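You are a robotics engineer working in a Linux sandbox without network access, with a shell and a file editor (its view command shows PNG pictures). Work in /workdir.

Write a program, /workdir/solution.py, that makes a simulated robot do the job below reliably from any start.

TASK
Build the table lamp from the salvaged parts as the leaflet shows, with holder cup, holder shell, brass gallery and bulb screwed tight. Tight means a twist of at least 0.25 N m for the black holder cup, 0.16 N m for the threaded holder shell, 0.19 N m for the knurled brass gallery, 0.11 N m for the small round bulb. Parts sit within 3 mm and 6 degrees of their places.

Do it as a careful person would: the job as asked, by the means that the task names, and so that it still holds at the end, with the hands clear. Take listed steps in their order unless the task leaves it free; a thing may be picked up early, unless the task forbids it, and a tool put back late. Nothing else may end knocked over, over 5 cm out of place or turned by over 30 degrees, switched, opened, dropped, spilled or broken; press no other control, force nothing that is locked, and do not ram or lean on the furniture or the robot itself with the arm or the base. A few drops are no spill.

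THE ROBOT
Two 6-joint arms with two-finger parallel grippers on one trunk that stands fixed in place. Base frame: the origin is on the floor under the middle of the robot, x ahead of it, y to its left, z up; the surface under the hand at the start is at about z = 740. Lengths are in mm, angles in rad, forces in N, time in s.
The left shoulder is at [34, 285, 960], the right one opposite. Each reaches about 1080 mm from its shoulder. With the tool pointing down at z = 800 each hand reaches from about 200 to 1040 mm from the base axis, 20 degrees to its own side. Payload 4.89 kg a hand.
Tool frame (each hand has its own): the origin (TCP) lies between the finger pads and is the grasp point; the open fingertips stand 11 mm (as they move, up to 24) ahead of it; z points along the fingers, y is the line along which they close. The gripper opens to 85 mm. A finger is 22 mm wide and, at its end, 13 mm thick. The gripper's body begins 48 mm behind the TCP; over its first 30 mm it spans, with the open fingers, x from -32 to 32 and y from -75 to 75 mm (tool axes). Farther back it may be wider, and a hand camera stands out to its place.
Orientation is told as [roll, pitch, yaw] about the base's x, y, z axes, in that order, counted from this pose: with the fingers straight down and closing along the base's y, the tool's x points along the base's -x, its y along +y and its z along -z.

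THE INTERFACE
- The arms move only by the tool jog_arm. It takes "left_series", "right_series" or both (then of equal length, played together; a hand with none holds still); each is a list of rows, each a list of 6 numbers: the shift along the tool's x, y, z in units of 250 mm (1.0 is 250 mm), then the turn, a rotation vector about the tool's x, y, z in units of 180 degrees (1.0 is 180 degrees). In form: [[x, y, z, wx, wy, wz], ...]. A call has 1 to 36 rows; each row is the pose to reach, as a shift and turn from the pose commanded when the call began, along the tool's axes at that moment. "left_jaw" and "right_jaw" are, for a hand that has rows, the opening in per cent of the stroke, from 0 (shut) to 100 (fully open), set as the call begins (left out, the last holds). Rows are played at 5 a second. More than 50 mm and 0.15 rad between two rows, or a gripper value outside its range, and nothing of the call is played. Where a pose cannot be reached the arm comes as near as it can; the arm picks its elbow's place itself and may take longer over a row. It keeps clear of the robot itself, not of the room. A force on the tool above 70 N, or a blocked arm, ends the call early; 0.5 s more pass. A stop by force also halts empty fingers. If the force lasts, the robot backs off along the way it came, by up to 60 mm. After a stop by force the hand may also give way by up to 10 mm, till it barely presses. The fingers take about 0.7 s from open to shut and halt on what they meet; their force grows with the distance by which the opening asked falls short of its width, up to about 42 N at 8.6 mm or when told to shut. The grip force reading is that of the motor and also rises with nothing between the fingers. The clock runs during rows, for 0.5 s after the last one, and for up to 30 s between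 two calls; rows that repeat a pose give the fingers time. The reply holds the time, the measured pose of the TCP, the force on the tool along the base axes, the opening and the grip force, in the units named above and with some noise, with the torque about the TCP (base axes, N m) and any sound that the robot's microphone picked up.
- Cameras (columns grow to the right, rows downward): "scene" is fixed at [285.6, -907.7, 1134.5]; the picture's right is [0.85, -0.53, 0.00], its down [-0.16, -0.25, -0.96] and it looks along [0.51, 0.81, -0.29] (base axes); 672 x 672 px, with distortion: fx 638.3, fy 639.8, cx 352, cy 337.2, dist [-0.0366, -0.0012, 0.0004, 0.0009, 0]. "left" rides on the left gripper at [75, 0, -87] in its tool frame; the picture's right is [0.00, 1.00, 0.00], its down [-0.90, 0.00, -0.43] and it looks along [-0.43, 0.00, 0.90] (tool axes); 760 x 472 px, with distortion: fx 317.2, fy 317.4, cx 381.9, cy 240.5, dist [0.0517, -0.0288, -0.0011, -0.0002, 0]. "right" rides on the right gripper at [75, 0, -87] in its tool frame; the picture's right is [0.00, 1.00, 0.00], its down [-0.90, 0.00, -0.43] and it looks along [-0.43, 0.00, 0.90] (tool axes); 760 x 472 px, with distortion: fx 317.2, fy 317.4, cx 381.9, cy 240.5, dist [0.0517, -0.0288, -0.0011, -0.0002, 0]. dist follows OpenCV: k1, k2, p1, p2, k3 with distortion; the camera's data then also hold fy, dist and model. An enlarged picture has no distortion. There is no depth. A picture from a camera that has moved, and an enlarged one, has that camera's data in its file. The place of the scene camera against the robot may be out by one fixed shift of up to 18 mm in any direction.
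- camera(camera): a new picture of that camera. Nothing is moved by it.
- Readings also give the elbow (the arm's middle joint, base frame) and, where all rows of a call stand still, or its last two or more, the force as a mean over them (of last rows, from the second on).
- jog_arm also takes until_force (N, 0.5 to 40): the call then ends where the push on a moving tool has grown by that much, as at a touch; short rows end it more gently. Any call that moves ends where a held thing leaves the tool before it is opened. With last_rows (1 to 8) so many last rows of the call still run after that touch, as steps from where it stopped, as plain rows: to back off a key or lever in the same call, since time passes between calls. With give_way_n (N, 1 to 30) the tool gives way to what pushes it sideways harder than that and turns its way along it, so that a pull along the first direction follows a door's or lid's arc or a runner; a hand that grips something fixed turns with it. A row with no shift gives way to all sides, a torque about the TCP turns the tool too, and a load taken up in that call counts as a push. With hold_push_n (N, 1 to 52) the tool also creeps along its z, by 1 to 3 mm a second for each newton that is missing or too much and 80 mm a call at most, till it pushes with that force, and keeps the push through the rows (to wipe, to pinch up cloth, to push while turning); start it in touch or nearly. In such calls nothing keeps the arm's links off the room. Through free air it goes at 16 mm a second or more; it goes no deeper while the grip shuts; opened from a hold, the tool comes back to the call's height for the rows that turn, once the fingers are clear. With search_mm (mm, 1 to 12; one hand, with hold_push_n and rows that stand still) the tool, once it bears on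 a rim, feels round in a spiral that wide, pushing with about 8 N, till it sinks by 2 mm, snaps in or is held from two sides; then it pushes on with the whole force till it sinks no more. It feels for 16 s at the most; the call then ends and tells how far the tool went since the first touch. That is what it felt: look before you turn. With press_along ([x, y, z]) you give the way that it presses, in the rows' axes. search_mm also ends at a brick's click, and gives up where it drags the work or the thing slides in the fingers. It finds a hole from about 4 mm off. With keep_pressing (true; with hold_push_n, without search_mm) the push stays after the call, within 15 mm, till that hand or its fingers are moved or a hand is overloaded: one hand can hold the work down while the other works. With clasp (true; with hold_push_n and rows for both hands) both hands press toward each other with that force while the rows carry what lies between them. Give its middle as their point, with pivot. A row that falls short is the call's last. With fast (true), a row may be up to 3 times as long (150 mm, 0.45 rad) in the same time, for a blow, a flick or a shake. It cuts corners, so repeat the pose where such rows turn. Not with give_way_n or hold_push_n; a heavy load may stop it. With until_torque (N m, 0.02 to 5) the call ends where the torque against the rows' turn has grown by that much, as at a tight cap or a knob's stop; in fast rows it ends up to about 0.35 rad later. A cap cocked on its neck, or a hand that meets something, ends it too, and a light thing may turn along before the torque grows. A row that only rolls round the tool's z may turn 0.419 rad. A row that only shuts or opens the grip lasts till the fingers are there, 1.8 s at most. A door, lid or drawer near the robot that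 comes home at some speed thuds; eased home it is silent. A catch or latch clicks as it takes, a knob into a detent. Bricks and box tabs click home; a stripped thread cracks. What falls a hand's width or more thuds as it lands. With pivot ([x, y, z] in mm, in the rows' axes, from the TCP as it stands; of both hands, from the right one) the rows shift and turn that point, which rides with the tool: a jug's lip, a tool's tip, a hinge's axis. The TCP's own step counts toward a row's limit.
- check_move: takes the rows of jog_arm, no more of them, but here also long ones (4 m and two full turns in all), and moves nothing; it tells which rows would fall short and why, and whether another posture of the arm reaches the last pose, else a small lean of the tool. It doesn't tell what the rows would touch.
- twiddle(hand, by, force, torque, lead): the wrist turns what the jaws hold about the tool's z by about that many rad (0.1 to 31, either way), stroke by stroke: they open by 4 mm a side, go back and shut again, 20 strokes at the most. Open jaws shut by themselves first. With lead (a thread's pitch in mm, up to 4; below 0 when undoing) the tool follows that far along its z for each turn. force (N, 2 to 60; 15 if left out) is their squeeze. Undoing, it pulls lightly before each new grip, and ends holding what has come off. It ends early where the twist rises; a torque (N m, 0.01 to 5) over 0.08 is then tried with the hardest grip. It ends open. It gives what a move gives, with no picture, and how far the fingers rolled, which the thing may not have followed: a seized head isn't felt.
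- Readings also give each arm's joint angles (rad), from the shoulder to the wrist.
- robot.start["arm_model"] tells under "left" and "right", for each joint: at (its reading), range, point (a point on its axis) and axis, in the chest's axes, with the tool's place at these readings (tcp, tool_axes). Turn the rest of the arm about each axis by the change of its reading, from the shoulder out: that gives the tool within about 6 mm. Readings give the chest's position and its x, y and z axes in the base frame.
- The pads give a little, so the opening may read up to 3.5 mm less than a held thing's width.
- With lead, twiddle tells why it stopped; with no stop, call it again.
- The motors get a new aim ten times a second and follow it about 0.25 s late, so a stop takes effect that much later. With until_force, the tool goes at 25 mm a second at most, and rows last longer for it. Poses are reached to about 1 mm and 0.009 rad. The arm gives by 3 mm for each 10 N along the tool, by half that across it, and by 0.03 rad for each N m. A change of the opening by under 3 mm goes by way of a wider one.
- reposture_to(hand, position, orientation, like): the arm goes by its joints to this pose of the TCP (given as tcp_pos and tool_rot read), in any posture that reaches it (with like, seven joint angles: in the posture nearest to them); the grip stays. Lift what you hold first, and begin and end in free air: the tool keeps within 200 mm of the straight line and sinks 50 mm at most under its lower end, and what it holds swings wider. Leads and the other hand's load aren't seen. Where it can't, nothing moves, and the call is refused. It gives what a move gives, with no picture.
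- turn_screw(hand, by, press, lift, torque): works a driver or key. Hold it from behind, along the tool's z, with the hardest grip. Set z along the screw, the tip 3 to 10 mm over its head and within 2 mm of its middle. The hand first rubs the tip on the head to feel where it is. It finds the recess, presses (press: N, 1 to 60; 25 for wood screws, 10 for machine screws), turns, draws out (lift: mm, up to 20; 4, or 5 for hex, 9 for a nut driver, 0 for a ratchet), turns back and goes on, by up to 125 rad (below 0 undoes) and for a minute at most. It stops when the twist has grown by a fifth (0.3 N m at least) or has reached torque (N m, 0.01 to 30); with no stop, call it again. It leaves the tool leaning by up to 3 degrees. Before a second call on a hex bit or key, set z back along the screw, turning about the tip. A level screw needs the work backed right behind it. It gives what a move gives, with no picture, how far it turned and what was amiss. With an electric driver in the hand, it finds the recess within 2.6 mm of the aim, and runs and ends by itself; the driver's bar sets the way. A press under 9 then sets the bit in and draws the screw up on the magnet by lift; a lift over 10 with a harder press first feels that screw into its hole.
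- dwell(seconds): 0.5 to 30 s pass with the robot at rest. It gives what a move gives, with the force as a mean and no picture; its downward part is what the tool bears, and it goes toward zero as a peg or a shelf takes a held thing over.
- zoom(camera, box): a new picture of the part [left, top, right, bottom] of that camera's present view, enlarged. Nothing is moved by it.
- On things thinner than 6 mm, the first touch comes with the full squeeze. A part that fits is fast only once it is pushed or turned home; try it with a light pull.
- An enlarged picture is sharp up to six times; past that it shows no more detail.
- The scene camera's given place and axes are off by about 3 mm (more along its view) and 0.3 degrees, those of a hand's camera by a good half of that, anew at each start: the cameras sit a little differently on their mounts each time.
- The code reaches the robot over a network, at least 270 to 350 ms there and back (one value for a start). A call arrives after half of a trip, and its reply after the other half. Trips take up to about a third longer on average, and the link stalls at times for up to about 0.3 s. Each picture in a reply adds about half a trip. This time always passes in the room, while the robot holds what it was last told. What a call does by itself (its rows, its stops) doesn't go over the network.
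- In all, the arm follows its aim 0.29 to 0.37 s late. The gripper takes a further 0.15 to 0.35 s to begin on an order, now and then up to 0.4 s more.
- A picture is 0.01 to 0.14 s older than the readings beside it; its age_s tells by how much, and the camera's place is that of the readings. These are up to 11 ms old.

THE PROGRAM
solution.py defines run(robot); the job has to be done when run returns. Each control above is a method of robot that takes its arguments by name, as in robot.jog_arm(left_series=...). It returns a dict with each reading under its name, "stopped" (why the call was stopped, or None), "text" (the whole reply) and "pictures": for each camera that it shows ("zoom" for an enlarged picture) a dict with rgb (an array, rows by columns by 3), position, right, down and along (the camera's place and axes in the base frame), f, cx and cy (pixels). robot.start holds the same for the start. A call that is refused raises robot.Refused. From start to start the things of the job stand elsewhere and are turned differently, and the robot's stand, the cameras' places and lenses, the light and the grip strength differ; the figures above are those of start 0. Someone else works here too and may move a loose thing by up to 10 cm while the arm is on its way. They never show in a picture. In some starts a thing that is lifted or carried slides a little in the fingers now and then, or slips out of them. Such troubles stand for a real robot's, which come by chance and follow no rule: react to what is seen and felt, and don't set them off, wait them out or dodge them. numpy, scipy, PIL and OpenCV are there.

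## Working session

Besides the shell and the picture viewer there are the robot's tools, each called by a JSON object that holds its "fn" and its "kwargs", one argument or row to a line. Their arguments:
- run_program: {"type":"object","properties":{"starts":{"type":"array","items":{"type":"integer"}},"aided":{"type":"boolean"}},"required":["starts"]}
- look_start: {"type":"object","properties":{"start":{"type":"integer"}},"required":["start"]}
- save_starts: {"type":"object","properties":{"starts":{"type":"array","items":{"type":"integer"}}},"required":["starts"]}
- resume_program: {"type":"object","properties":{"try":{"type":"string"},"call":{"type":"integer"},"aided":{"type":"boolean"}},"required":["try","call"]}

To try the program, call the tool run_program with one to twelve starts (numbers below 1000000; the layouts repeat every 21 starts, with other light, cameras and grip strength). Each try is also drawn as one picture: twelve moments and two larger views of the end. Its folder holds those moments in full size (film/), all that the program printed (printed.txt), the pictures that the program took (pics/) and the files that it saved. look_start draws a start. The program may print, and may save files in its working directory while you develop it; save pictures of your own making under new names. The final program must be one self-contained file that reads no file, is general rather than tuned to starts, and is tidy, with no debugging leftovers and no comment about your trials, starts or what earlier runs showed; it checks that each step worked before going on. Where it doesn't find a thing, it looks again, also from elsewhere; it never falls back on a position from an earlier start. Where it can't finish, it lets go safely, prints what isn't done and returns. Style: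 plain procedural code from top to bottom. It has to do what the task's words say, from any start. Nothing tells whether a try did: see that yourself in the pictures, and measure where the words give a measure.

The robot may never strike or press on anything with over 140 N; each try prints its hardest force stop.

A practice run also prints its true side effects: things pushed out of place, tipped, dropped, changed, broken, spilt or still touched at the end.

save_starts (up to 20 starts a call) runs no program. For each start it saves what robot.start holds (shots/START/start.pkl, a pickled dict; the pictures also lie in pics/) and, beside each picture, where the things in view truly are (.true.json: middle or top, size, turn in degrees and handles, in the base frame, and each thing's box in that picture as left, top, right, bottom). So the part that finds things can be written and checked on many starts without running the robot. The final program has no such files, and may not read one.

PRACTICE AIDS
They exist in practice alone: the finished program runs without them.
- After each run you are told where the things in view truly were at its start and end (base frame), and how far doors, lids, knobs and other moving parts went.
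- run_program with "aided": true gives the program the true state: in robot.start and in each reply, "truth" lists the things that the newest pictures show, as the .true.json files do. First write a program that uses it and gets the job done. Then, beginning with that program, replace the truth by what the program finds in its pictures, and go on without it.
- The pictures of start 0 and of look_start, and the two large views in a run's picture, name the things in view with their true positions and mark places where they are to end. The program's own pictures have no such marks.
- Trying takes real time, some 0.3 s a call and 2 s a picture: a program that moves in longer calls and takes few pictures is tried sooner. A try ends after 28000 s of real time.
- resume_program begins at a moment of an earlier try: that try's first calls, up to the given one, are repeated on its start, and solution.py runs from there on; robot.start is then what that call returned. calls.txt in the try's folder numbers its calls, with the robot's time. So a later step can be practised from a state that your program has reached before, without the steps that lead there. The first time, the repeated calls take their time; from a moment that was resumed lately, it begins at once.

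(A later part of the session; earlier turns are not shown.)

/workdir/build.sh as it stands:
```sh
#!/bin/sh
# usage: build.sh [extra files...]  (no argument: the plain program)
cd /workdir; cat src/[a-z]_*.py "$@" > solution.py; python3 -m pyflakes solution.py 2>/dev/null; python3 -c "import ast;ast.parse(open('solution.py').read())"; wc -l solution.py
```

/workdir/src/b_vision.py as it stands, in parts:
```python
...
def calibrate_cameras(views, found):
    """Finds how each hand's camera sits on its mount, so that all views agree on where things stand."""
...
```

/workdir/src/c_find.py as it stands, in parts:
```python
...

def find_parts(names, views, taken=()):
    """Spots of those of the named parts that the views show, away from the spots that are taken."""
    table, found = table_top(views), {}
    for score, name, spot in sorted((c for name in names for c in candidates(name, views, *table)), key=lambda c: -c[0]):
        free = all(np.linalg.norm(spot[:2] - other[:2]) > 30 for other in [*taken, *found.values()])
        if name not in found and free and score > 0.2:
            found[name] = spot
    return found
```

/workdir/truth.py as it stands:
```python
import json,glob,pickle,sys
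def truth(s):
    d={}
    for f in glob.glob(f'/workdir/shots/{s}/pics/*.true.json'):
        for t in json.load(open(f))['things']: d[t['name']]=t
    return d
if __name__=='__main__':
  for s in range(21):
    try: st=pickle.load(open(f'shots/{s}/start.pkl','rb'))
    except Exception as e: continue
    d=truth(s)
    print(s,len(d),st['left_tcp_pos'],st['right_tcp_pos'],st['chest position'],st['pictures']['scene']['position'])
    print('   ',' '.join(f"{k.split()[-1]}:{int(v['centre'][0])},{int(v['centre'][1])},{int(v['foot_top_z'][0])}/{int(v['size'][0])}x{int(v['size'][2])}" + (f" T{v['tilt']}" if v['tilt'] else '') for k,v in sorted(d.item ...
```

```bash
cd /workdir && cat src/f_move.py src/g_task.py dev/instr.py dev/tv.py dev/t4.py
```

```text
# ---------------------------------------------------------------- moving

def note(reply):
    """Keeps a reply's readings and tells whether the call was stopped early."""
    reading.update((key, value) for key, value in reply.items() if key != "pictures")
    return bool(reply["stopped"])


def tool_of(hand):
    """The measured TCP and tool axes."""
    axes = Rotation.from_euler("xyz", reading[hand + "_tool_rot"]).as_matrix() * [-1, 1, -1]
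    return np.array(reading[hand + "_tcp_pos"], float), axes


def pose_of(hand):
    tcp, axes = tool_of(hand)
    angles = np.degrees([np.arctan2(-axes[0, 1], axes[1, 1]), np.arctan2(axes[2, 0], -axes[2, 2])])
    return unwound(hand, np.r_[tcp, angles])


def gap_of(hand):
    return reading[hand + "_finger_gap"]


def jog(hand, rows, jaws=None, **options):
    """Plays rows on one hand, with the jaws set to that many mm. Tells whether it was stopped early."""
    if jaws is not None:
        options[hand + "_jaw"] = float(np.clip(jaws / 0.85, 0, 100))
    return note(robot.jog_arm(**{hand + "_series": np.asarray(rows, float).tolist()}, **options))


def set_jaws(hand, gap):
    jog(hand, np.zeros((1, 6)), jaws=gap)


def steps_through(poses, step=40):
    """Poses along straight lines through the given ones, each within one row of the one before."""
    path = []
    for start, end in zip(poses, poses[1:]):
        count = int(np.ceil(max(np.linalg.norm((end - start)[:3]) / step, np.linalg.norm((end - start)[3:]) / 7, 1)))
        path += [start + (end - start) * k / count for k in range(1, count + 1)]


def go(hand, *poses, step=40, jaws=None, **options):
    """Moves straight through the poses. Tells whether something stopped it."""
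    path = steps_through([pose_of(hand), *poses], step)
    for first in range(0, len(path), 20):
        tcp, axes = tool_of(hand)
        part = path[first:first + 20]
        turns = Rotation.from_matrix(axes.T @ tool_axes(part)).as_rotvec()
        if jog(hand, np.c_[(part[:, :3] - tcp) @ axes / 250, turns / np.pi], jaws=jaws, **options):
            return True
    return False


def settle(hand, pose, within=0.5):
    """Goes to a pose nearby and corrects till the readings agree with it."""
    for _ in range(5):
        off = pose_of(hand) - pose
        if np.linalg.norm(off[:2]) < within and abs(off[2]) < 1.5 * within and abs(off[3:]).max() < 0.5:
            return
        go(hand, pose)


def raised(hand, pose, level):
    """The pose at this level or higher, drawn toward the shoulder as far as the reach demands."""
    pose = shifted(pose, UP * max(level - pose[2], 0))
    inward = (shoulder(hand) - pose[:3]) * [1, 1, 0]
    for _ in range(30):
        if arm_at(hand, pose)[0] < 20:
            pose = shifted(pose, 10 * inward / np.linalg.norm(inward))
    return unwound(hand, pose)


def travel(hand, goal, jaws=None, load=None):
    """Moves up, over everything and down to the goal. load names the part that the hand holds."""
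    other = next(name for name in HANDS if name != hand)
    if np.linalg.norm(pose_of(other)[:3] - parking(other)[:3]) > 30 and np.any(goal != parking(hand)):
        travel(other, parking(other), jaws=85)
    start, goal, ball = pose_of(hand), unwound(hand, goal), None
    level = TABLE + lamp_top() + 60
    if load:
        middle = grip_offset(load, goal[4]) + height(load) / 2 * UP @ tool_axes(goal)
        ball, level = np.r_[middle, np.hypot(radius(load), height(load) / 2)], level + PARTS[load]["tips"][0]
    routes = []
    for extra in (0, -35, 50):
        up, down = raised(hand, start, level + extra), raised(hand, goal, level + extra)
        hub = np.r_[600, (up[1] + down[1]) / 2 * 0.6 + 120 * HANDS[hand], max(up[2], down[2])]
        routes += [[up, down, goal], [up, np.r_[hub, (up[3] + down[3]) / 2, 0], down, goal],
                   [up, *(unwound(hand, np.r_[hub, np.clip(end[3], -130, 130), 0]) for end in (up, down)), down, goal]]
    gap, obstacles = max(gap_of(hand), jaws or 0), posts(without=[load])
    rooms = [clearance(hand, steps_through([start, *route], 20), gap, obstacles, ball).min() for route in routes]
    enough = min(15, clearance(hand, np.array([start, goal]), gap, obstacles, ball).min() - 3)
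    best = int(np.argmax(np.minimum(rooms, max(enough, 0))))
    if rooms[best] < min(enough, 0):
        raise RuntimeError("there is no clear way for the %s arm" % hand)
    if go(hand, *routes[best], jaws=jaws):
        if not load or gap_of(hand) > PARTS[load]["width"] - 4:
            raise RuntimeError("the %s arm was stopped on its way: %s" % (hand, reading["stopped"]))


def parking(hand):
    return np.array([480, 480 * HANDS[hand], 1100, 0, 0], float)


def look(hand, point=None, half_width=None):
    """A new view from the hand's camera: all of it, or enlarged to half_width (mm) around a point."""
    tcp, axes = tool_of(hand)
    if point is None:
        picture = robot.camera(camera=hand)["pictures"][hand]
    else:
        lens = robot.start["pictures"][hand]
        size = np.array(lens["rgb"].shape[1::-1])
        x, y, depth = CAMERA_AXES @ ((point - tcp) @ axes - CAMERA)
        half = np.clip(lens["f"] * half_width / depth / size[1], 0.09, 0.5) * size
        middle = np.clip(lens["f"] * np.array([x, y]) / depth + [lens["cx"], lens["cy"]], half, size - half)
        picture = robot.zoom(camera=hand, box=np.r_[middle - half, middle + half].astype(int).tolist())["pictures"]["zoom"]
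    return make_view(hand, picture, tcp, axes, gap_of(hand))


# ---------------------------------------------------------------- keeping track of things

SURVEY = np.array([(780, 240, 1080, -130, 30), (820, 380, 1080, -70, 10), (740, 320, 1080, 0, 10),
                   (800, 120, 1080, 130, 30), (760, 400, 1080, 130, 20)], float)


def learn_table_tint(views):
    points = np.mgrid[720:950:10, -450:450:10, TABLE:TABLE + 1].T[0]
    for hand in HANDS:
        seen = [tints(view, project(view, points))[in_sight(view, project(view, points))]
                for view in views if view["hand"] == hand]
        table_tint[hand] = np.median(np.concatenate(seen), 0)


def map_clutter(views):
    """Turns all on the table that is neither bare table nor a part into posts."""
    bare, top = table_top(views)
    top = ndimage.binary_erosion(top, iterations=4)
    other = top & ~bare
    for name, spot in spots.items():
        other &= np.linalg.norm(GRID - spot[:2], axis=2) > radius(name) + 10
    other = ndimage.binary_opening(other, iterations=2)
    depth = np.cumsum(other, 0) - np.maximum.accumulate(np.cumsum(other, 0) * ~other, 0)
    heights = np.minimum(10 + 2 * CELL * ndimage.maximum_filter(depth, (5, 31)), 280)
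    labels, count = ndimage.label(other)
    small = np.bincount(labels.ravel())[labels] * CELL ** 2 < 80 ** 2
    heights = np.where(small, 35, heights)
    clutter[:] = [(*GRID[i, j], 10, TABLE + heights[i, j]) for i, j in np.argwhere(other) if i % 4 == 0 and j % 4 == 0]
    table_room[:] = ndimage.distance_transform_edt(top & ~other) * CELL


def survey(offset=0):
    """Looks over the table with both hands and finds the base, the loose parts and all that is in the way."""
    views = []
    for hand, side in HANDS.items():
        for pose in SURVEY:
            travel(hand, shifted(pose, [offset, 0, 0]) * [1, side, 1, side, 1], jaws=85)
            views.append(look(hand))
    names = [name for name in PARTS if name not in built]
    if not table_tint:
        learn_table_tint(views)
        calibrate_cameras(views, find_parts(names, views))
        calibrate_cameras(views, find_parts(names, views))
    spots.clear()
    spots.update(find_parts(names, views))
    map_clutter(views)


def need(*names):
    """Makes sure that it is known where these things stand, looking again from elsewhere if it isn't."""
    for offset in (0, -50, 40):
        if not all(name in spots for name in names):
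            survey(offset)
    if not all(name in spots for name in names):
        raise RuntimeError("can't find the " + " and the ".join(name for name in names if name not in spots))


def recheck(view, names):
    """Measures the named things anew in a view, and searches it for those that are gone.

    Tells whether all of them stood about where they were thought to be.
    """
    gone = []
    for name in names:
        if edges(name, view, spots[name], 2)["seen"].mean() > 0.4:
            spot, share = fit_outline(name, [view], spots[name], reach=6)
            if share > 0.3 and np.linalg.norm(spot - spots[name]) < 8:
                spots[name] = spot
            else:
                gone.append(name)
                del spots[name]
    if gone:
        spots.update(find_parts(gone, [look(view["hand"])], taken=list(spots.values())))
    return not gone


# ---------------------------------------------------------------- handling

def holds(hand, name):
    return abs(gap_of(hand) - PARTS[name]["width"]) < 3


def grasp(hand, name, grip):
    """Goes to the thing, checks on the way down that it is still there, and grips it.

    Gives where its bottom is in the tool frame, or None if it has to be tried again.
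    """
    turn, tilt = grip[3:]
    travel(hand, shifted(grip, UP * hover_height(name)), jaws=opening(name))
    if not recheck(look(hand), [name]):
        return None
    near = (ROD_TOP if name == "base" else height(name)) + 10 - PARTS[name]["tips"][bool(tilt)]
    stopped = go(hand, holding_pose(grip_offset(name, tilt), spots[name] + UP * near, turn, tilt), step=20)
    if not stopped and recheck(look(hand, spots[name] + UP * height(name) / 2, radius(name) + 20), [name]):
        grip = holding_pose(grip_offset(name, tilt), spots[name], turn, tilt)
        settle(hand, shifted(grip, UP * near), 1.0)
        if not go(hand, shifted(grip, UP * 2), until_force=8):
            settle(hand, grip, 0.7)
            set_jaws(hand, 0)
            if holds(hand, name):
                tcp, axes = tool_of(hand)
                return (spots[name] - tcp) @ axes * [1, 0, 1]
            set_jaws(hand, opening(name))
    go(hand, shifted(grip, UP * hover_height(name)))
    return None


def measure_hold(hand, name, offset):
    """Where the held part's bottom is in the tool frame now; None if it isn't in the hand."""
    if not holds(hand, name):
        return None
    tcp, axes = tool_of(hand)
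    bottom = tcp + axes @ offset
    view = look(hand, bottom + UP * height(name) / 2, radius(name) + height(name) / 4 + 10)
    spot, share = fit_outline(name, [view], bottom, reach=5)
    return (spot - tcp) @ axes


def push_down(hand, force, **options):
    """Bears down on what the hand holds, with rows that stand still."""
    return jog(hand, np.zeros((5, 6)), hold_push_n=force, press_along=(-UP @ tool_of(hand)[1]).tolist(), **options)


def lower_onto_lamp(hand, name, offset):
    """Lowers the held part till it rests, feeling for the hole where it bears on a rim. Tells whether it does."""
    part = PARTS[name]
    rest = TABLE + part.get("rest", part["seat"])

    def too_high():
        tcp, axes = tool_of(hand)
        return (tcp + axes @ offset)[2] - rest

    go(hand, shifted(pose_of(hand), -UP * (too_high() + rest - TABLE - part["entry"] + 7)), step=3, until_force=4)
    for _ in range(4):
        if too_high() > 2 and (not reading["stopped"]):
            go(hand, shifted(pose_of(hand), -UP * (too_high() + 3)), step=5, until_force=6, give_way_n=2)
        if too_high() < 3 or not holds(hand, name):
            break
        push_down(hand, 8, search_mm=4)
        reading["stopped"] = None
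    return too_high() < 3 and holds(hand, name)


def let_go(hand, name, clear_level):
    """Opens the jaws and draws the hand back till the fingertips are above clear_level."""
    set_jaws(hand, min(PARTS[name]["width"] + 12, 85))
    pose = pose_of(hand)
    if pose[4] > 10:
        pose = shifted(pose, -45 * tool_axes(pose)[:, 2])
        go(hand, pose, step=15)
    go(hand, shifted(pose, UP * max(clear_level + 25 - pose[2], 0)), step=25)


def put_on(hand, name, offset):
    """Carries the held part over the lamp and sets it on. Tells whether it came to rest there."""
    part, tilt = PARTS[name], round(pose_of(hand)[4] / 5) * 5
    go(hand, shifted(pose_of(hand), UP * hover_height(name)), step=20)
    del spots[name]
    for _ in range(3):
        if not holds(hand, name):
            return False
        score, home = plan_place(hand, name, spots["base"], tilt)
        over = holding_pose(offset, spots["base"] + UP * (part["entry"] + 20), home[3], tilt)
        travel(hand, shifted(over, 110 * backward(over)), load=name)
        if recheck(look(hand, spots["base"], 90), ["base"]):
            break
    offset = measure_hold(hand, name, offset)
    if offset is None:
        return False
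    go(hand, holding_pose(offset, spots["base"] + UP * (part["entry"] + 15), home[3], tilt))
    settle(hand, holding_pose(offset, spots["base"] + UP * (part["entry"] + 4), home[3], tilt), 0.4)
    rests = lower_onto_lamp(hand, name, offset)
    let_go(hand, name, TABLE + max(lamp_top(), part["seat"] + height(name) + 8))
    return rests


def roll(hand, angle, row_angle=0.41, wait=0, **options):
    """Rolls the hand about its own axis, after some still rows. Tells whether it was stopped early."""
    angles = np.linspace(0, angle, int(np.ceil(abs(angle) / row_angle)) + 1)[1:]
    rows = np.zeros((wait + len(angles), 6))
    rows[wait:, 5] = angles / np.pi
    return jog(hand, rows[:36], **options)


def screw_tight(name):
    """Turns the part down stroke by stroke, each centred anew on the lamp, and then slowly up to its torque."""
    part = PARTS[name]
    score, hand = plan_screwing(name, spots["base"])
    offset, turned, snug = grip_offset(name, 0), 0.0, False
    start = holding_pose(offset, spots["base"] + UP * part["rest"], 0, 0)
    wound = start[3] + 160 - arm_at(hand, unwound(hand, start))[1]
    travel(hand, holding_pose(offset, spots["base"] + UP * (part["rest"] + height(name) + 12 - part["tips"][0]), wound, 0),
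           jaws=min(part["width"] + 16, 85))
    for _ in range(12):
        recheck(look(hand, spots["base"], 90), ["base"])
        level = max(part["rest"] - part["pitch"] * turned / (2 * np.pi), part["seat"])
        settle(hand, holding_pose(offset, spots["base"] + UP * level, wound, 0), 0.5)
        set_jaws(hand, 0)
        before = pose_of(hand)[3]
        if snug:
            stopped = roll(hand, 3.0, 0.1, hold_push_n=8, until_torque=part["torque"])
        else:
            stopped = roll(hand, 5.55, hold_push_n=5, until_torque=0.7 * part["torque"])
        stroke = np.radians(before - pose_of(hand)[3])
        turned += stroke
        set_jaws(hand, min(part["width"] + 16, 85))
        if snug and stopped:
            break
        snug = stopped
        roll(hand, -stroke)
    let_go(hand, name, TABLE + lamp_top())
    return snug and stopped


def free_spot(name, suits):
    """The nearest spot with room for the thing that suits."""
    room = table_room + 10
    for other, spot in spots.items():
        if other != name:
            room = np.minimum(room, np.linalg.norm(GRID - spot[:2], axis=2) - radius(other))
    places = GRID[::3, ::3][room[::3, ::3] > radius(name) + 25]
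    for place in places[np.argsort(np.linalg.norm(places - spots[name][:2], axis=1))]:
        if suits(np.r_[place, TABLE]):
            return np.r_[place, TABLE]
    raise RuntimeError("there is no free place for the " + name)


def run(real_robot):
    global robot
    robot = real_robot
    note(robot.start)
    need(*PARTS)
    for name in list(PARTS)[1:]:
        for attempt in range(4):
            need("base", name)
            score, hand, grip = plan_transfer(name, spots["base"])
            offset = grasp(hand, name, grip)
            if offset is not None and put_on(hand, name, offset):
                break
        else:
            raise RuntimeError("the %s isn't on" % name)
        built.append(name)
        if "torque" in PARTS[name] and plan_screwing(name, spots["base"])[0] > -np.inf:
            screw_tight(name)
    for hand in HANDS:
        travel(hand, parking(hand), jaws=85)


# ======== development instrumentation ========
import pickle as _pk, time as _time, traceback as _tb
np.set_printoptions(precision=1, suppress=True, linewidth=250)
_NAMES={'cast iron lamp base':'base','brass foot cup':'foot cup','turned oak barrel':'barrel','brown reel insulator':'reel','white porcelain disc':'disc','green glazed ball':'ball','brass neck sleeve':'sleeve','black holder cup':'holder cup','porcelain holder insert':'insert','threaded holder shell':'shell','knurled brass gallery':'gallery','small round bulb':'bulb','cream glass shade':'shade'}
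_T={}; _LOG=open('log.txt','w'); _depth=[0]; _n=[0]; _pics=[]; _ctx=[]
def _log(*a): print('%6.1f'%reading.get('time_s',0),' '*_depth[0],*a,file=_LOG,flush=True)
def _tspot(t):
    c=np.array(t['centre'][:2]+[t['foot_top_z'][0]],float)
    if 'base' in t['name']: a=np.radians(t['yaw']+90); c[:2]-=2*np.array([np.cos(a),np.sin(a)])
    return c
def _truth(r):
    for t in r.get('truth',[]):
        n=_NAMES.get(t['name'],t['name']); new=dict(t,spot=_tspot(t)); old=_T.get(n); _T[n]=new
        if old is not None and (np.linalg.norm(old['spot']-new['spot'])>1.5 or abs(old['tilt']-new['tilt'])>1 or (n=='base' and abs(old['yaw']-new['yaw'])>2)):
            rel=''
            for h in HANDS:
                if np.linalg.norm(tool_of(h)[0]-new['centre'])<70 and gap_of(h)<80: rel=' inhand %s'%((np.array(new['centre'])-tool_of(h)[0])@tool_of(h)[1])
            _log('      T',n,new['spot'],'tilt',new['tilt'],'yaw',new['yaw'],rel)
class _R:
    def __init__(s,r): s.r=r; s.start=r.start; s.Refused=r.Refused
    def __getattr__(s,k):
        f=getattr(s.r,k)
        def call(**a):
            r=f(**a); _n[0]+=1
            if k in('camera','zoom'):
                h=a['camera']; p=r['pictures']['zoom' if k=='zoom' else h]; _log('    #%d'%_n[0],k,h,'pic',len(_pics)); _truth(r)
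                if h in HANDS: _pics.append(dict({x:y for x,y in p.items() if x!='rgb'},png=cv2.imencode('.jpg',p['rgb'],[1,97,cv2.IMWRITE_JPEG_SAMPLING_FACTOR,0x111111])[1].tobytes(),hand=h,pose=tool_of(h),gap=gap_of(h),T={n:(t['spot'],t['tilt']) for n,t in _T.items()},ctx=list(_ctx),spots=dict(spots),built=list(built),time=reading['time_s']))
            elif 'time_s' in r:
                reading.update((x,y) for x,y in r.items() if x!='pictures')
                h=a.get('hand') or ('left' if 'left_series' in a else 'right')
                o=' '.join('%s=%s'%(x[:11],round(y,2)) for x,y in a.items() if isinstance(y,(int,float)))
                snd=' '.join(str(y) for x,y in r.items() if 'sound' in x or 'hear' in x or 'since' in x)
                _log('    #%d'%_n[0],h[0],len(a.get(h+'_series',[])),o,pose_of(h),'F',np.array(r[h+'_force']),'Tz',r[h+'_torque'][2],'gap',gap_of(h),(r['stopped'] or '')[-60:],snd); _truth(r)
            return r
        return call
def _short(x):
    if isinstance(x,dict): return '{..}' if 'rgb' in x else '{'+', '.join('%s %s'%(k,_short(v)) for k,v in x.items())+'}'
    if isinstance(x,(list,tuple)): return '('+', '.join(_short(v) for v in x)+')'
    return '%.2f'%x if isinstance(x,float) else str(x)
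def _wrap(name):
    f=globals()[name]
    def g(*a,**k):
        _log('>',name,_short(a)[:150],_short(k) if k else ''); _depth[0]+=1; _ctx.append((name,)+tuple(x for x in a if isinstance(x,str)))
        try: r=f(*a,**k)
        finally: _depth[0]-=1; _ctx.pop()
        _log('<',name,_short(r)[:500]); return r
    globals()[name]=g
for _f in 'survey grasp put_on measure_hold lower_onto_lamp screw_tight recheck plan_transfer travel let_go find_parts set_down move_thing make_way check_seat bring_lamp_near stand_up'.split():
    if _f in globals(): _wrap(_f)
_fit=fit_outline
def fit_outline(name,views,spot,*a,**k):
    r=_fit(name,views,spot,*a,**k)
    if not (_ctx and _ctx[-1][0]=='find_parts'): _log('    fit',name,r[0],'moved',r[0]-spot,'share %.2f'%r[1],'ERR %s'%(r[0]-_T[name]['spot']) if name in _T else '')
    return r
_run=run
def run(r):
    t=_time.time()
    try:
        note(r.start); _truth(r.start); _run(_R(r))
    except BaseException as e:
        _log(_tb.format_exc()); print('EXC',repr(e)[:200])
    _pk.dump(dict(pics=_pics,mount=mount_error,tint=table_tint,clutter=clutter),open('dbg.pkl','wb'))
    import resource; print('MB',resource.getrusage(0).ru_maxrss//1024,'built',len(built),'sim %.0f real %.0f'%(reading['time_s'],_time.time()-t))
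import sys, pickle, glob, time, numpy as np
sys.path.insert(0,'/workdir')
from mont import mont
from truth import truth
np.set_printoptions(precision=2, suppress=True, linewidth=200)
for f in sorted(glob.glob('/workdir/src/[a-z]_*.py')): exec(compile(open(f).read(),f,'exec'))
if 'mount_error' not in globals():
    mount_error={h:np.zeros(6) for h in HANDS}; table_tint={}
NAMES={'cast iron lamp base':'base','brass foot cup':'foot cup','turned oak barrel':'barrel','brown reel insulator':'reel','white porcelain disc':'disc','green glazed ball':'ball','brass neck sleeve':'sleeve','black holder cup':'holder cup','porcelain holder insert':'insert','threaded holder shell':'shell','knurled brass gallery':'gallery','small round bulb':'bulb','cream glass shade':'shade'}
def tspot(t):
    c=np.array(t['centre'][:2]+[t['foot_top_z'][0]],float)
    if 'base' in t['name']: a=np.radians(t['yaw']+90); c[:2]-=2*np.array([np.cos(a),np.sin(a)])
    return c
def load(s,keep=(0,1,2,3)):
    P=[p for k,p in enumerate(pickle.load(open(f'/workdir/data/survey_{s}.pkl','rb'))) if k%5 in keep]
    for h in HANDS: mount_error[h]=np.zeros(6)
    V=[make_view(p['hand'],p,*p['pose'],85) for p in P]
    T={NAMES[t['name']]:tspot(t) for p in P for t in p['truth'] if t['name'] in NAMES}
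    learn_table_tint(V)
    return V,T
STARTS=(0,2,3,4,5,7,9,12,14,16,17,18)
def overlay(name,v,spot,reach=3,size=230,half=None):
    e=edges(name,v,spot,reach); m=project(v,spot+e['points']); c=(m.max(0)+m.min(0))/2; h=half or (m.max(0)-m.min(0)).max()*.68; k=size/2/h
    im=cv2.warpAffine(v['rgb'].astype(np.float32)/64,np.array([[k,0,size/2-k*c[0]],[0,k,size/2-k*c[1]]]),(size,size),flags=cv2.INTER_CUBIC).clip(0,255).astype(np.uint8)
    for p,q,t in zip(m,e['pixels'],e['trust']):
        cv2.circle(im,tuple(((p-c)*k+size/2).round().astype(int).tolist()),0,(255,0,0),-1)
        if t>.3: cv2.circle(im,tuple(((q-c)*k+size/2).round().astype(int).tolist()),1,(0,255,255),-1)
    return im
from tv import *
for s in STARTS:
    V,T=load(s); t=time.time()
    F=find_parts(PARTS,V); bad1=[n for n in PARTS if n not in F or np.linalg.norm(F[n]-T[n])>8]
    calibrate_cameras(V,F); t=time.time()-t
    bare=table_top(V); C=[c for n in PARTS for c in candidates(n,V,*bare)]
    line=''
    for n in PARTS:
        good=max([c[0] for c in C if c[1]==n and np.linalg.norm(c[2]-T[n])<6] or [0]); other=max([c[0] for c in C if c[1]==n and min(np.linalg.norm(c[2]-x) for x in T.values())>30] or [0]); rival=max([c[0] for c in C if c[1]!=n and np.linalg.norm(c[2]-T[n])<20] or [0])
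        line+=f' {n[:4]} {good*100:.0f}/{other*100:.0f}/{rival*100:.0f}'
    print(s,'%.1fs'%t,bad1,line)
```

```bash
cd /workdir/dev && python3 t4.py; cat ../mont.py ../truth.py; ls ../runs
```

```text
0 7.6s []  base 82/6/0 foot 89/9/37 barr 90/25/0 reel 93/0/0 disc 80/25/29 ball 93/3/0 slee 87/14/7 hold 80/0/21 inse 60/22/20 shel 92/0/25 gall 71/9/45 bulb 87/23/13 shad 61/8/0
2 6.6s []  base 80/4/0 foot 80/9/38 barr 85/27/0 reel 94/0/0 disc 81/17/42 ball 92/0/0 slee 83/18/8 hold 74/6/20 inse 60/21/27 shel 87/7/25 gall 68/8/46 bulb 86/23/16 shad 63/5/0
3 6.2s []  base 83/6/0 foot 83/9/29 barr 96/26/0 reel 96/0/11 disc 85/22/46 ball 93/0/0 slee 85/20/8 hold 81/11/18 inse 60/23/24 shel 93/4/24 gall 75/8/39 bulb 88/24/16 shad 40/2/0
4 6.4s []  base 87/8/0 foot 82/4/34 barr 90/28/0 reel 94/0/0 disc 82/16/46 ball 96/8/5 slee 89/0/7 hold 78/10/18 inse 55/19/23 shel 97/5/26 gall 75/5/36 bulb 89/21/19 shad 67/0/0
5 7.0s ['insert']  base 84/6/0 foot 83/3/34 barr 92/34/0 reel 93/0/16 disc 73/14/27 ball 91/9/0 slee 64/0/7 hold 73/11/17 inse 58/21/24 shel 92/7/23 gall 82/3/49 bulb 85/20/18 shad 64/0/0
7 6.9s []  base 86/7/0 foot 81/6/35 barr 89/27/0 reel 96/0/0 disc 89/16/52 ball 76/10/0 slee 84/5/8 hold 73/7/20 inse 46/23/23 shel 75/5/31 gall 84/9/46 bulb 85/16/18 shad 75/5/13
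9 6.9s []  base 84/9/0 foot 81/4/28 barr 89/28/0 reel 95/9/0 disc 72/18/25 ball 95/10/5 slee 85/3/8 hold 81/11/11 inse 64/26/27 shel 74/7/28 gall 83/4/45 bulb 85/21/20 shad 64/0/0
12 6.0s []  base 86/7/0 foot 85/6/33 barr 84/29/0 reel 95/0/16 disc 80/15/36 ball 97/7/0 slee 85/4/7 hold 84/4/16 inse 70/23/32 shel 94/0/26 gall 84/8/48 bulb 87/21/15 shad 72/0/0
14 10.4s []  base 87/4/0 foot 82/5/35 barr 93/29/0 reel 87/0/0 disc 89/16/38 ball 97/11/6 slee 87/4/9 hold 79/10/16 inse 56/20/24 shel 95/7/21 gall 83/6/52 bulb 88/21/19 shad 74/8/0
16 11.1s ['insert', 'shade']  base 84/5/0 foot 87/6/37 barr 98/23/0 reel 92/3/0 disc 70/16/40 ball 94/0/0 slee 87/0/9 hold 83/0/12 inse 51/27/29 shel 86/0/25 gall 72/6/48 bulb 82/19/20 shad 0/12/18
17 10.9s []  base 82/6/0 foot 79/5/36 barr 92/22/0 reel 89/0/10 disc 75/14/43 ball 95/5/0 slee 78/3/8 hold 52/0/18 inse 51/19/20 shel 72/0/27 gall 80/4/48 bulb 73/16/11 shad 56/7/0
18 9.8s []  base 85/7/0 foot 80/8/28 barr 95/26/0 reel 97/8/0 disc 79/16/46 ball 91/0/0 slee 87/16/7 hold 82/0/17 inse 42/27/22 shel 91/0/32 gall 76/8/47 bulb 64/17/18 shad 63/7/15
import sys
from PIL import Image
def mont(files,out,cols=2,scale=1.0):
    ims=[Image.open(f).convert('RGB') if isinstance(f,str) else Image.fromarray(f) for f in files]
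    if scale!=1: ims=[i.resize((int(i.width*scale),int(i.height*scale)),Image.LANCZOS) for i in ims]
    w=max(i.width for i in ims);h=max(i.height for i in ims)
    rows=(len(ims)+cols-1)//cols
    M=Image.new('RGB',(w*cols,h*rows))
    for k,i in enumerate(ims): M.paste(i,((k%cols)*w,(k//cols)*h))
    M.save(out)
if __name__=='__main__':
    mont(sys.argv[4:],sys.argv[1],int(sys.argv[2]),float(sys.argv[3]))
import json,glob,pickle,sys
def truth(s):
    d={}
    for f in glob.glob(f'/workdir/shots/{s}/pics/*.true.json'):
        for t in json.load(open(f))['things']: d[t['name']]=t
    return d
if __name__=='__main__':
  for s in range(21):
    try: st=pickle.load(open(f'shots/{s}/start.pkl','rb'))
    except Exception as e: continue
    d=truth(s)
    print(s,len(d),st['left_tcp_pos'],st['right_tcp_pos'],st['chest position'],st['pictures']['scene']['position'])
    print('   ',' '.join(f"{k.split()[-1]}:{int(v['centre'][0])},{int(v['centre'][1])},{int(v['foot_top_z'][0])}/{int(v['size'][0])}x{int(v['size'][2])}" + (f" T{v['tilt']}" if v['tilt'] else '') for k,v in sorted(d.items())))
001_start0
004_start0
005_start1
006_start0
007_start0
008_start0
009_start0
010_start0
011_start0
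011_start12
011_start14
011_start16
011_start17
011_start18
011_start2
011_start3
011_start4
011_start5
011_start7
011_start9
```

```bash
cd /workdir && python3 - <<'E'
import re
s=open('src/c_find.py').read()
s=s.replace("def find_parts(names, views, taken=()):","def find_parts(names, views, taken=(), least=0.35):").replace("score > 0.2:","score > least:")
open('src/c_find.py','w').write(s)
s=open('src/g_task.py').read()
s=s.replace("""        calibrate_cameras(views, find_parts(names, views))
        calibrate_cameras(views, find_parts(names, views))
""","""        for least in (0.2, 0.35):
            calibrate_cameras(views, find_parts(names, views, least=least))
""")
open('src/g_task.py','w').write(s)
E
./build.sh dev/instr.py
```

```text
953 solution.py
```

{"fn": "run_program", "kwargs": {
  "starts": [0,3],
  "aided": true
}}

```text
start 0: the program ran to its end; ended at 925 s after 485 calls; force stops 0; side effects: none; picture: runs/012_start0/film.png
truly, at the start (base frame, mm): cast iron lamp base middle [823.0, -72.0, 816.0], turned -95.0 degrees; brass foot cup middle [749.0, 319.0, 746.0], turned 39.0 degrees; turned oak barrel middle [665.0, -306.0, 752.0], turned 100.0 degrees; brown reel insulator middle [726.0, 192.0, 754.0], turned -59.0 degrees; white porcelain disc middle [725.0, -197.0, 747.0], turned -7.0 degrees; green glazed ball middle [618.0, -41.0, 754.0], turned 66.0 degrees; brass neck sleeve middle [651.0, -177.0, 747.0], turned -59.0 degrees; porcelain holder insert middle [816.0, -354.0, 753.0], turned -23.0 degrees; cream glass shade middle [701.0, -484.0, 780.0], turned -121.0 degrees; black holder cup middle [778.0, -278.0, 754.0], turned 74.0 degrees; threaded holder shell middle [854.0, 147.0, 759.0], turned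 -60.0 degrees; knurled brass gallery middle [904.0, -454.0, 748.0], turned 14.0 degrees; small round bulb middle [711.0, -22.0, 776.0], turned 88.0 degrees
truly, at the end (base frame, mm): cast iron lamp base middle [823.0, -72.0, 816.0], turned -96.0 degrees; brass foot cup middle [822.0, -72.0, 768.0], turned 127.0 degrees; turned oak barrel middle [821.0, -71.0, 786.0], turned 90.0 degrees; brown reel insulator middle [822.0, -72.0, 812.0], turned -59.0 degrees; white porcelain disc middle [821.0, -73.0, 833.0], turned -7.0 degrees; green glazed ball middle [821.0, -72.0, 854.0], turned 65.0 degrees; brass neck sleeve middle [822.0, -71.0, 875.0], turned -59.0 degrees; cream glass shade middle [822.0, -72.0, 969.0], turned -121.0 degrees; black holder cup middle [821.0, -72.0, 896.0], turned 35.0 degrees; threaded holder shell middle [821.0, -72.0, 923.0], turned -73.0 degrees; knurled brass gallery middle [821.0, -72.0, 927.0], turned 180.0 degrees; small round bulb middle [821.0, -72.0, 957.0], turned 82.0 degrees
MB 178 built 12 sim 925 real 1335

start 3: the program ran to its end; ended at 871 s after 432 calls; force stops 0; side effects: none; picture: runs/012_start3/film.png
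truly, at the start (base frame, mm): cast iron lamp base middle [718.0, -187.0, 816.0], turned -86.0 degrees; brass foot cup middle [762.0, 83.0, 746.0], turned -170.0 degrees; turned oak barrel middle [767.0, -518.0, 752.0], turned 31.0 degrees; brown reel insulator middle [889.0, 197.0, 754.0], turned 49.0 degrees; white porcelain disc middle [860.0, -278.0, 747.0], turned -126.0 degrees; green glazed ball middle [876.0, -158.0, 754.0], turned 116.0 degrees; brass neck sleeve middle [609.0, -25.0, 747.0], turned 31.0 degrees; porcelain holder insert middle [757.0, -449.0, 753.0], turned -173.0 degrees; cream glass shade middle [663.0, -382.0, 780.0], turned -149.0 degrees; black holder cup middle [591.0, -124.0, 754.0], turned -26.0 degrees; threaded holder shell middle [737.0, 196.0, 759.0], turned 157.0 degrees; knurled brass gallery middle [790.0, -365.0, 748.0], turned -72.0 degrees; small round bulb middle [716.0, -22.0, 776.0], turned -10.0 degrees; wooden bulb stand middle [880.0, -10.0, 751.0], turned -90.0 degrees
truly, at the end (base frame, mm): cast iron lamp base middle [718.0, -184.0, 816.0], turned -83.0 degrees; brass foot cup middle [717.0, -184.0, 768.0], turned -167.0 degrees; turned oak barrel middle [717.0, -184.0, 786.0], turned 34.0 degrees; brown reel insulator middle [716.0, -185.0, 812.0], turned 52.0 degrees; white porcelain disc middle [717.0, -185.0, 833.0], turned -123.0 degrees; green glazed ball middle [717.0, -184.0, 854.0], turned 118.0 degrees; brass neck sleeve middle [716.0, -184.0, 875.0], turned 34.0 degrees; cream glass shade middle [717.0, -184.0, 969.0], turned -149.0 degrees; black holder cup middle [716.0, -184.0, 896.0], turned -66.0 degrees; threaded holder shell middle [716.0, -184.0, 923.0], turned 160.0 degrees; knurled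 brass gallery middle [716.0, -184.0, 927.0], turned 103.0 degrees; small round bulb middle [716.0, -184.0, 957.0], turned -10.0 degrees
MB 171 built 12 sim 870 real 1292
```

View /workdir/runs/012_start0/film.png

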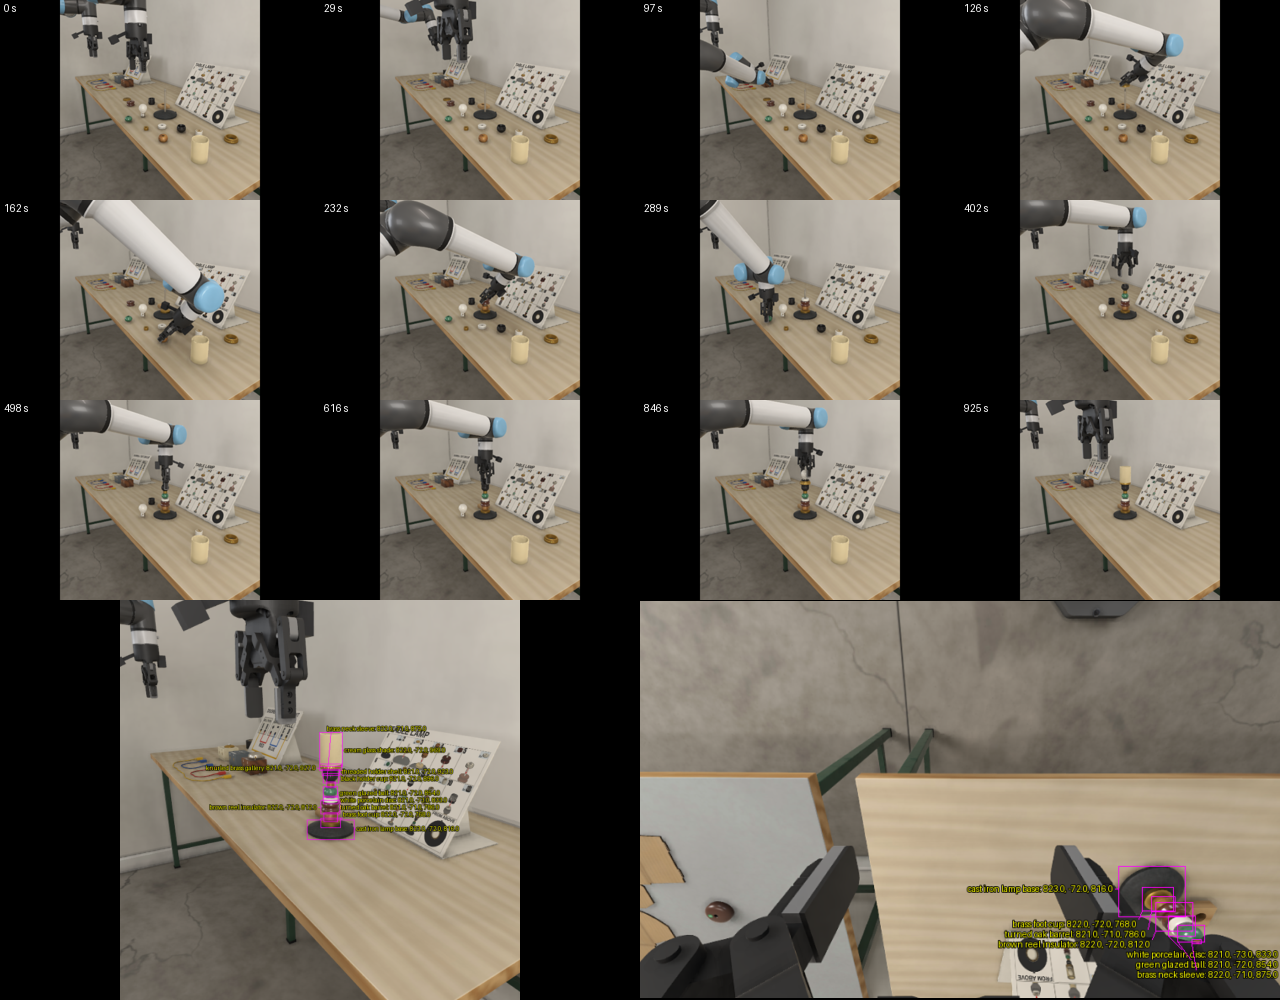

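```bash
cd /workdir/runs/012_start0 && ls && cat printed.txt | head -20; wc log.txt; grep -n "screw_tight" log.txt; sed -n 1,140p log.txt | cut -c1-220
```

```text
calls.txt
dbg.pkl
film
film.png
log.txt
pics
printed.txt
solution.py
MB 178 built 12 sim 925 real 1335
 1015 13716 76921 log.txt
469: 396.3  > screw_tight (holder cup) 
546: 502.5  < screw_tight True
661: 583.3  > screw_tight (shell) 
722: 659.1  < screw_tight True
777: 696.6  > screw_tight (gallery) 
836: 766.5  < screw_tight True
893: 804.1  > screw_tight (bulb) 
951: 872.9  < screw_tight True
   0.0  > survey (0) 
   0.0   > travel (left, [ 780.  240. 1080. -130.   30.]) {jaws 85}
   0.0    > travel (right, [ 480. -480. 1100.    0.    0.]) {jaws 85}
   2.7         #1 r 9 right_jaw=100.0 [ 478.4 -479.  1098.8    0.    -0. ] F [ 1.1  0.3 -0.1] Tz -0.01 gap 85.0  
   2.7    < travel None
   8.0        #2 l 20 left_jaw=100.0 [ 766.9  237.9 1079.4 -123.6   28.5] F [0.2 0.4 0.4] Tz 0.02 gap 85.0  
   9.4        #3 l 2 left_jaw=100.0 [ 778.9  240.6 1079.4 -129.8   30.2] F [ 0.1  0.  -1.1] Tz 0.0 gap 85.0  
   9.4   < travel None
   9.4       #4 camera left pic 0
   9.4   > travel (left, [ 820.  380. 1080.  -70.   10.]) {jaws 85}
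  13.5        #5 l 12 left_jaw=100.0 [ 822.5  379.2 1080.8  -70.     9.9] F [-0.2 -0.7  0.1] Tz -0.03 gap 85.0  
  13.5   < travel None
  13.5       #6 camera left pic 1
  13.5   > travel (left, [ 740.  320. 1080.    0.   10.]) {jaws 85}
  17.7        #7 l 13 left_jaw=100.0 [ 737.6  320.  1080.2   -0.2    9.9] F [ 0.  -0.4 -0.6] Tz 0.03 gap 85.0  
  17.7   < travel None
  17.7       #8 camera left pic 2
  17.7   > travel (left, [ 800.  120. 1080.  130.   30.]) {jaws 85}
  23.4        #9 l 20 left_jaw=100.0 [ 801.2  120.5 1079.5  130.1   29.9] F [-0.9 -0.6 -1. ] Tz -0.01 gap 85.0  
  24.6        #10 l 1 left_jaw=100.0 [ 800.9  119.5 1080.1  130.2   29.8] F [0.8 0.3 0.4] Tz 0.0 gap 85.0  
  24.6   < travel None
  24.6       #11 camera left pic 3
  24.6   > travel (left, [ 760.  400. 1080.  130.   20.]) {jaws 85}
  28.3        #12 l 10 left_jaw=100.0 [ 759.5  401.7 1080.7  130.    20.1] F [0.8 1.3 0.2] Tz -0.02 gap 85.0  
  28.3   < travel None
  28.3       #13 camera left pic 4
  28.3   > travel (right, [ 780. -240. 1080.  130.   30.]) {jaws 85}
  28.3    > travel (left, [ 480.  480. 1100.    0.    0.]) {jaws 85}
  33.9         #14 l 20 left_jaw=100.0 [ 482.2  479.2 1098.7   -0.    -0.2] F [ 0.   0.1 -0.2] Tz -0.01 gap 85.0  
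  35.1         #15 l 1 left_jaw=100.0 [ 479.8  480.6 1099.9   -0.4    0.2] F [0.  0.3 0.6] Tz 0.0 gap 85.0  
  35.1    < travel None
  40.2        #16 r 20 right_jaw=100.0 [ 766.1 -253.  1082.   123.3   28.5] F [-0.4  0.1  0.1] Tz 0.02 gap 85.0  
  41.5        #17 r 2 right_jaw=100.0 [ 781.3 -240.9 1081.2  130.4   30. ] F [ 0.2 -1.   0.3] Tz 0.01 gap 85.0  
  41.5   < travel None
  41.5       #18 camera right pic 5
  41.5   > travel (right, [ 820. -380. 1080.   70.   10.]) {jaws 85}
  45.6        #19 r 12 right_jaw=100.0 [ 818.2 -379.6 1078.9   69.7    9.9] F [-1.3  0.3 -0.8] Tz 0.02 gap 85.0  
  45.6   < travel None
  45.6       #20 camera right pic 6
  45.6   > travel (right, [ 740. -320. 1080.   -0.   10.]) {jaws 85}
  49.6        #21 r 12 right_jaw=100.0 [ 740.7 -318.9 1080.9    0.    10.2] F [-0.5  0.1 -0.5] Tz -0.02 gap 85.0  
  49.6   < travel None
  49.6       #22 camera right pic 7
  49.6   > travel (right, [ 800. -120. 1080. -130.   30.]) {jaws 85}
  55.2        #23 r 20 right_jaw=100.0 [ 800.6 -120.9 1080.5 -129.8   30.2] F [-0.3  0.  -0.6] Tz 0.0 gap 85.0  
  56.4        #24 r 1 right_jaw=100.0 [ 798.8 -119.5 1079.8 -130.3   30.1] F [ 0.4 -0.8 -0.1] Tz 0.01 gap 85.0  
  56.4   < travel None
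  56.4       #25 camera right pic 8
  56.4   > travel (right, [ 760. -400. 1080. -130.   20.]) {jaws 85}
  60.1        #26 r 10 right_jaw=100.0 [ 760.8 -399.9 1080.9 -130.    20. ] F [0.3 0.  1.1] Tz 0.03 gap 85.0  
  60.1   < travel None
  60.1       #27 camera right pic 9
  60.1   > find_parts ((base, foot cup, barrel, reel, disc, ball, sleeve, holder cup, insert, shell, gallery, bulb, shade), ({..}, {..}, {..}, {..}, {..}, {..}, {..}, {..}, {least 0.20}
  60.1   < find_parts {bulb [709.2 -19.7 740. ], gallery [ 907.2 -456.3  740. ], ball [617.  -38.7 740. ], shell [852.3 147.7 740. ], foot cup [747.3 320.1 740. ], insert [ 818.6 -355.4  740. ], sleeve [ 650.1 -174.3  74
  60.1   > find_parts ((base, foot cup, barrel, reel, disc, ball, sleeve, holder cup, insert, shell, gallery, bulb, shade), ({..}, {..}, {..}, {..}, {..}, {..}, {..}, {..}, {least 0.35}
  60.1   < find_parts {barrel [ 664.4 -306.6  740. ], shell [853.3 146.7 740. ], ball [617.8 -41.7 740. ], base [820.6 -72.3 740. ], bulb [710.2 -22.  740. ], foot cup [748.  318.2 740. ], gallery [ 904.6 -454.6  740. ],
  60.1   > find_parts ((base, foot cup, barrel, reel, disc, ball, sleeve, holder cup, insert, shell, gallery, bulb, shade), ({..}, {..}, {..}, {..}, {..}, {..}, {..}, {..}, 
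  60.1   < find_parts {barrel [ 664.4 -306.5  740. ], shell [853.3 146.7 740. ], ball [617.7 -41.7 740. ], foot cup [748.  318.2 740. ], base [820.6 -72.3 740. ], bulb [710.2 -22.  740. ], gallery [ 904.6 -454.6  740. ],
  60.1  < survey None
  60.1  > plan_transfer (foot cup, [820.6 -72.3 740. ]) 
  60.1  < plan_transfer (30.40, right, [740.  315.3 763.  200.   50. ])
  60.1  > grasp (right, foot cup, [740.  315.3 763.  200.   50. ]) 
  60.1   > travel (right, [740.  315.3 861.5 200.   50. ]) {jaws 70.80}
  88.4        #28 r 20 right_jaw=83.29 [ 633.2 -198.8 1079.7    0.7    4.2] F [-0.3  0.6 -0.6] Tz -0.04 gap 71.3  
  93.4        #29 r 20 right_jaw=83.29 [ 681.8  130.  1002.7  134.2   29.9] F [-1.  -0.5 -0.1] Tz 0.0 gap 71.3  
  97.0        #30 r 13 right_jaw=83.29 [744.6 316.1 863.3 200.   50.2] F [-0.4 -0.5  0. ] Tz 0.03 gap 71.3  
  97.0   < travel None
  97.0       #31 camera right pic 10
  97.0   > recheck ({..}, (foot cup)) 
  97.0        fit foot cup [749.  318.6 740. ] moved [1.  0.3 0. ] share 0.96 ERR [-0.  -0.4  0. ]
  97.0   < recheck True
  99.4       #32 r 4  [737.2 316.9 785.4 200.   50.2] F [ 0.5 -0.3  0. ] Tz -0.01 gap 71.3  
  99.4       #33 zoom right pic 11
  99.4   > recheck ({..}, (foot cup)) 
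  99.4        fit foot cup [748.9 318.7 740. ] moved [-0.   0.1  0. ] share 1.00 ERR [-0.1 -0.3  0. ]
  99.4   < recheck True
 101.1       #34 r 1  [741.4 316.3 783.6 200.   49.7] F [-0.3  0.2  0.7] Tz -0.03 gap 71.3  
 102.8       #35 r 1 until_force=8 [740.2 316.1 764.  199.9  50.1] F [ 0.6 -0.5  0.1] Tz -0.03 gap 71.3  
 104.0       #36 r 1  [741.1 315.5 762.7 200.4  50. ] F [-0.5  0.8 -0.1] Tz 0.0 gap 71.3  
 106.5       #37 r 1 right_jaw=0.0 [741.1 315.6 762.8 200.3  50. ] F [-0.1 -0.1  0. ] Tz 0.01 gap 52.7  
 106.5  < grasp [-12.   -0.   21.1]
 106.5  > put_on (right, foot cup, [-12.   -0.   21.1]) 
 108.5       #38 r 5  [742.4 313.1 861.3 200.4  50.1] F [-0.2 -0.2 -1.3] Tz -0.01 gap 52.7  
 108.5         T foot cup [750. 316. 838.] tilt 1 yaw 39.0  inhand [-7.3  0.  16.7]
 108.5   > travel (right, [ 861.1 -183.6  934.8  -70.    50. ]) {load foot cup}
 114.3        #39 r 20  [597.6 -78.3 955.3 102.1   0.3] F [-0.7 -0.8  0.3] Tz 0.02 gap 52.7  
 114.3          T foot cup [596. -71. 908.] tilt 50 yaw -51.0  inhand [-7.6 -0.  17.3]
 119.3        #40 r 20  [601.1 -81.3 953.6 -35.4  -0.1] F [ 0.5  0.1 -0.6] Tz 0.01 gap 52.7  
 119.3          T foot cup [607. -86. 906.] tilt 50 yaw 172.0  inhand [-7.5 -0.4 17.6]
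 123.1        #41 r 14  [ 861.1 -183.7  936.4  -70.    50.1] F [-0.1 -0.8 -0.7] Tz -0.04 gap 52.7  
 123.1          T foot cup [ 858. -176.  913.] tilt 0 yaw 128.0  inhand [-7.3 -0.3 16.9]
 123.1   < travel None
 123.1       #42 zoom right pic 12
 123.1   > recheck ({..}, (base)) 
 123.1        fit base [821.  -71.7 740. ] moved [0.4 0.6 0. ] share 0.61 ERR [-0.   0.1  0. ]
 123.1   < recheck True
 123.1   > measure_hold (right, foot cup, [-12.   -0.   21.1]) 
 123.1        #43 zoom right pic 13
 123.1        fit foot cup [ 858.  -176.2  913.6] moved [-0.2 -0.4  0. ] share 0.93 ERR [ 0.  -0.2  0.6]
 123.1   < measure_hold [-12.2  -0.3  20.9]
 125.8       #44 r 3  [822.3 -79.4 929.2 -70.   50. ] F [ 0.4 -0.1 -0.5] Tz -0.01 gap 52.7  
 125.8         T foot cup [819. -72. 906.] tilt 0 yaw 128.0  inhand [-8.  -0.6 17.2]
 127.0       #45 r 1  [824.1 -79.  917.9 -70.   50.1] F [0.  0.7 0.2] Tz 0.01 gap 52.7  
 127.0         T foot cup [821. -71. 894.] tilt 0 yaw 128.0  inhand [-7.5 -0.2 17.4]
 128.2       #46 r 1  [824.1 -79.1 918.1 -70.   50. ] F [ 0.5 -0.3 -0.8] Tz 0.0 gap 52.7  
 129.4       #47 r 1  [825.  -79.6 918.8 -70.   50. ] F [ 0.6 -0.5 -1.1] Tz 0.01 gap 52.7  
 130.6       #48 r 1  [824.9 -79.6 918.9 -70.   50. ] F [ 0.3 -0.1 -0.5] Tz 0.02 gap 52.7  
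 131.8       #49 r 1  [823.2 -80.  919.8 -70.   50. ] F [ 0.5  0.8 -1.3] Tz 0.0 gap 52.7  
 131.8         T foot cup [820. -72. 896.] tilt 0 yaw 128.0  inhand [-7.3 -0.3 17.4]
 131.8   > lower_onto_lamp (right, foot cup, [-12.2  -0.3  20.9]) 
 133.8        #50 r 5 until_force=4 [824.5 -79.7 906.3 -70.   50. ] F [ 0.3 -0.6  1.1] Tz 0.02 gap 52.7  
 133.8          T foot cup [821. -72. 883.] tilt 0 yaw 128.0  inhand [-7.8 -0.7 17.6]
 138.8        #51 r 20 until_force=6 give_way_n=2 [824.3 -79.4 807.  -69.9  50. ] F [ 0.1 -0.5 -0.5] Tz -0.02 gap 52.7  
 138.8          T foot cup [821. -72. 784.] tilt 0 yaw 128.0  inhand [-7.8 -0.5 17.1]
 140.9        #52 r 5 until_force=6 give_way_n=2 [824.7 -79.9 785.1 -70.   50.1] F [-0.1 -1.   1. ] Tz -0.01 gap 52.7 ose now lies on the row's line, as far along as the tool got 
 140.9          T foot cup [822. -72. 762.] tilt 0 yaw 128.0  inhand [-7.8  0.1 17.4]
 140.9   < lower_onto_lamp True
 140.9   > let_go (right, foot cup, 892.00) 
 142.5        #53 r 1 right_jaw=76.24 [824.7 -79.9 785.  -69.9  50.1] F [ 0.   0.2 -0.5] Tz -0.01 gap 65.3  
 144.1        #54 r 3  [ 837.7 -111.5  814.1  -70.    50. ] F [-0.8  0.1 -0.5] Tz 0.01 gap 65.3  
 146.0        #55 r 5  [ 836.  -110.9  917.2  -70.    50. ] F [ 0.4 -0.3  1.1] Tz 0.02 gap 65.3  
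 146.0   < let_go None
 146.0  < put_on True
 146.0  > plan_transfer (barrel, [821.  -71.7 740. ]) 
 146.0  < plan_transfer (36.80, right, [ 667.4 -311.8  767.3  -60.    40. ])
 146.0  > grasp (right, barrel, [ 667.4 -311.8  767.3  -60.    40. ]) 
 146.0   > travel (right, [ 667.4 -311.8  864.3  -60.    40. ]) {jaws 56.50}
 151.4        #56 r 11 right_jaw=66.47 [ 666.9 -313.4  864.4  -59.9   40.2] F [ 0.1  0.7 -0.4] Tz 0.0 gap 56.3  
 151.4   < travel None
 151.4       #57 camera right pic 14
 151.4   > recheck ({..}, (barrel)) 
 151.4        fit barrel [ 664.8 -306.5  740. ] moved [0.5 0.  0. ] share 0.99 ERR [-0.2 -0.5  0. ]
 151.4   < recheck True
 153.8       #58 r 4  [ 668.9 -310.8  797.1  -59.8   40.2] F [ 0.3  0.2 -0.4] Tz 0.01 gap 56.3  
 153.8       #59 zoom right pic 15
 153.8   > recheck ({..}, (barrel)) 
 153.8        fit barrel [ 664.8 -306.3  740. ] moved [-0.   0.2  0. ] share 0.96 ERR [-0.2 -0.3  0. ]
 153.8   < recheck True
 155.5       #60 r 1  [ 667.8 -311.7  798.3  -59.9   39.7] F [-0.6 -0.3 -0.1] Tz -0.01 gap 56.3  
 157.8       #61 r 1 until_force=8 [ 667.6 -312.5  771.   -59.9   39.7] F [0.8 0.  0.6] Tz -0.01 gap 56.3  
```

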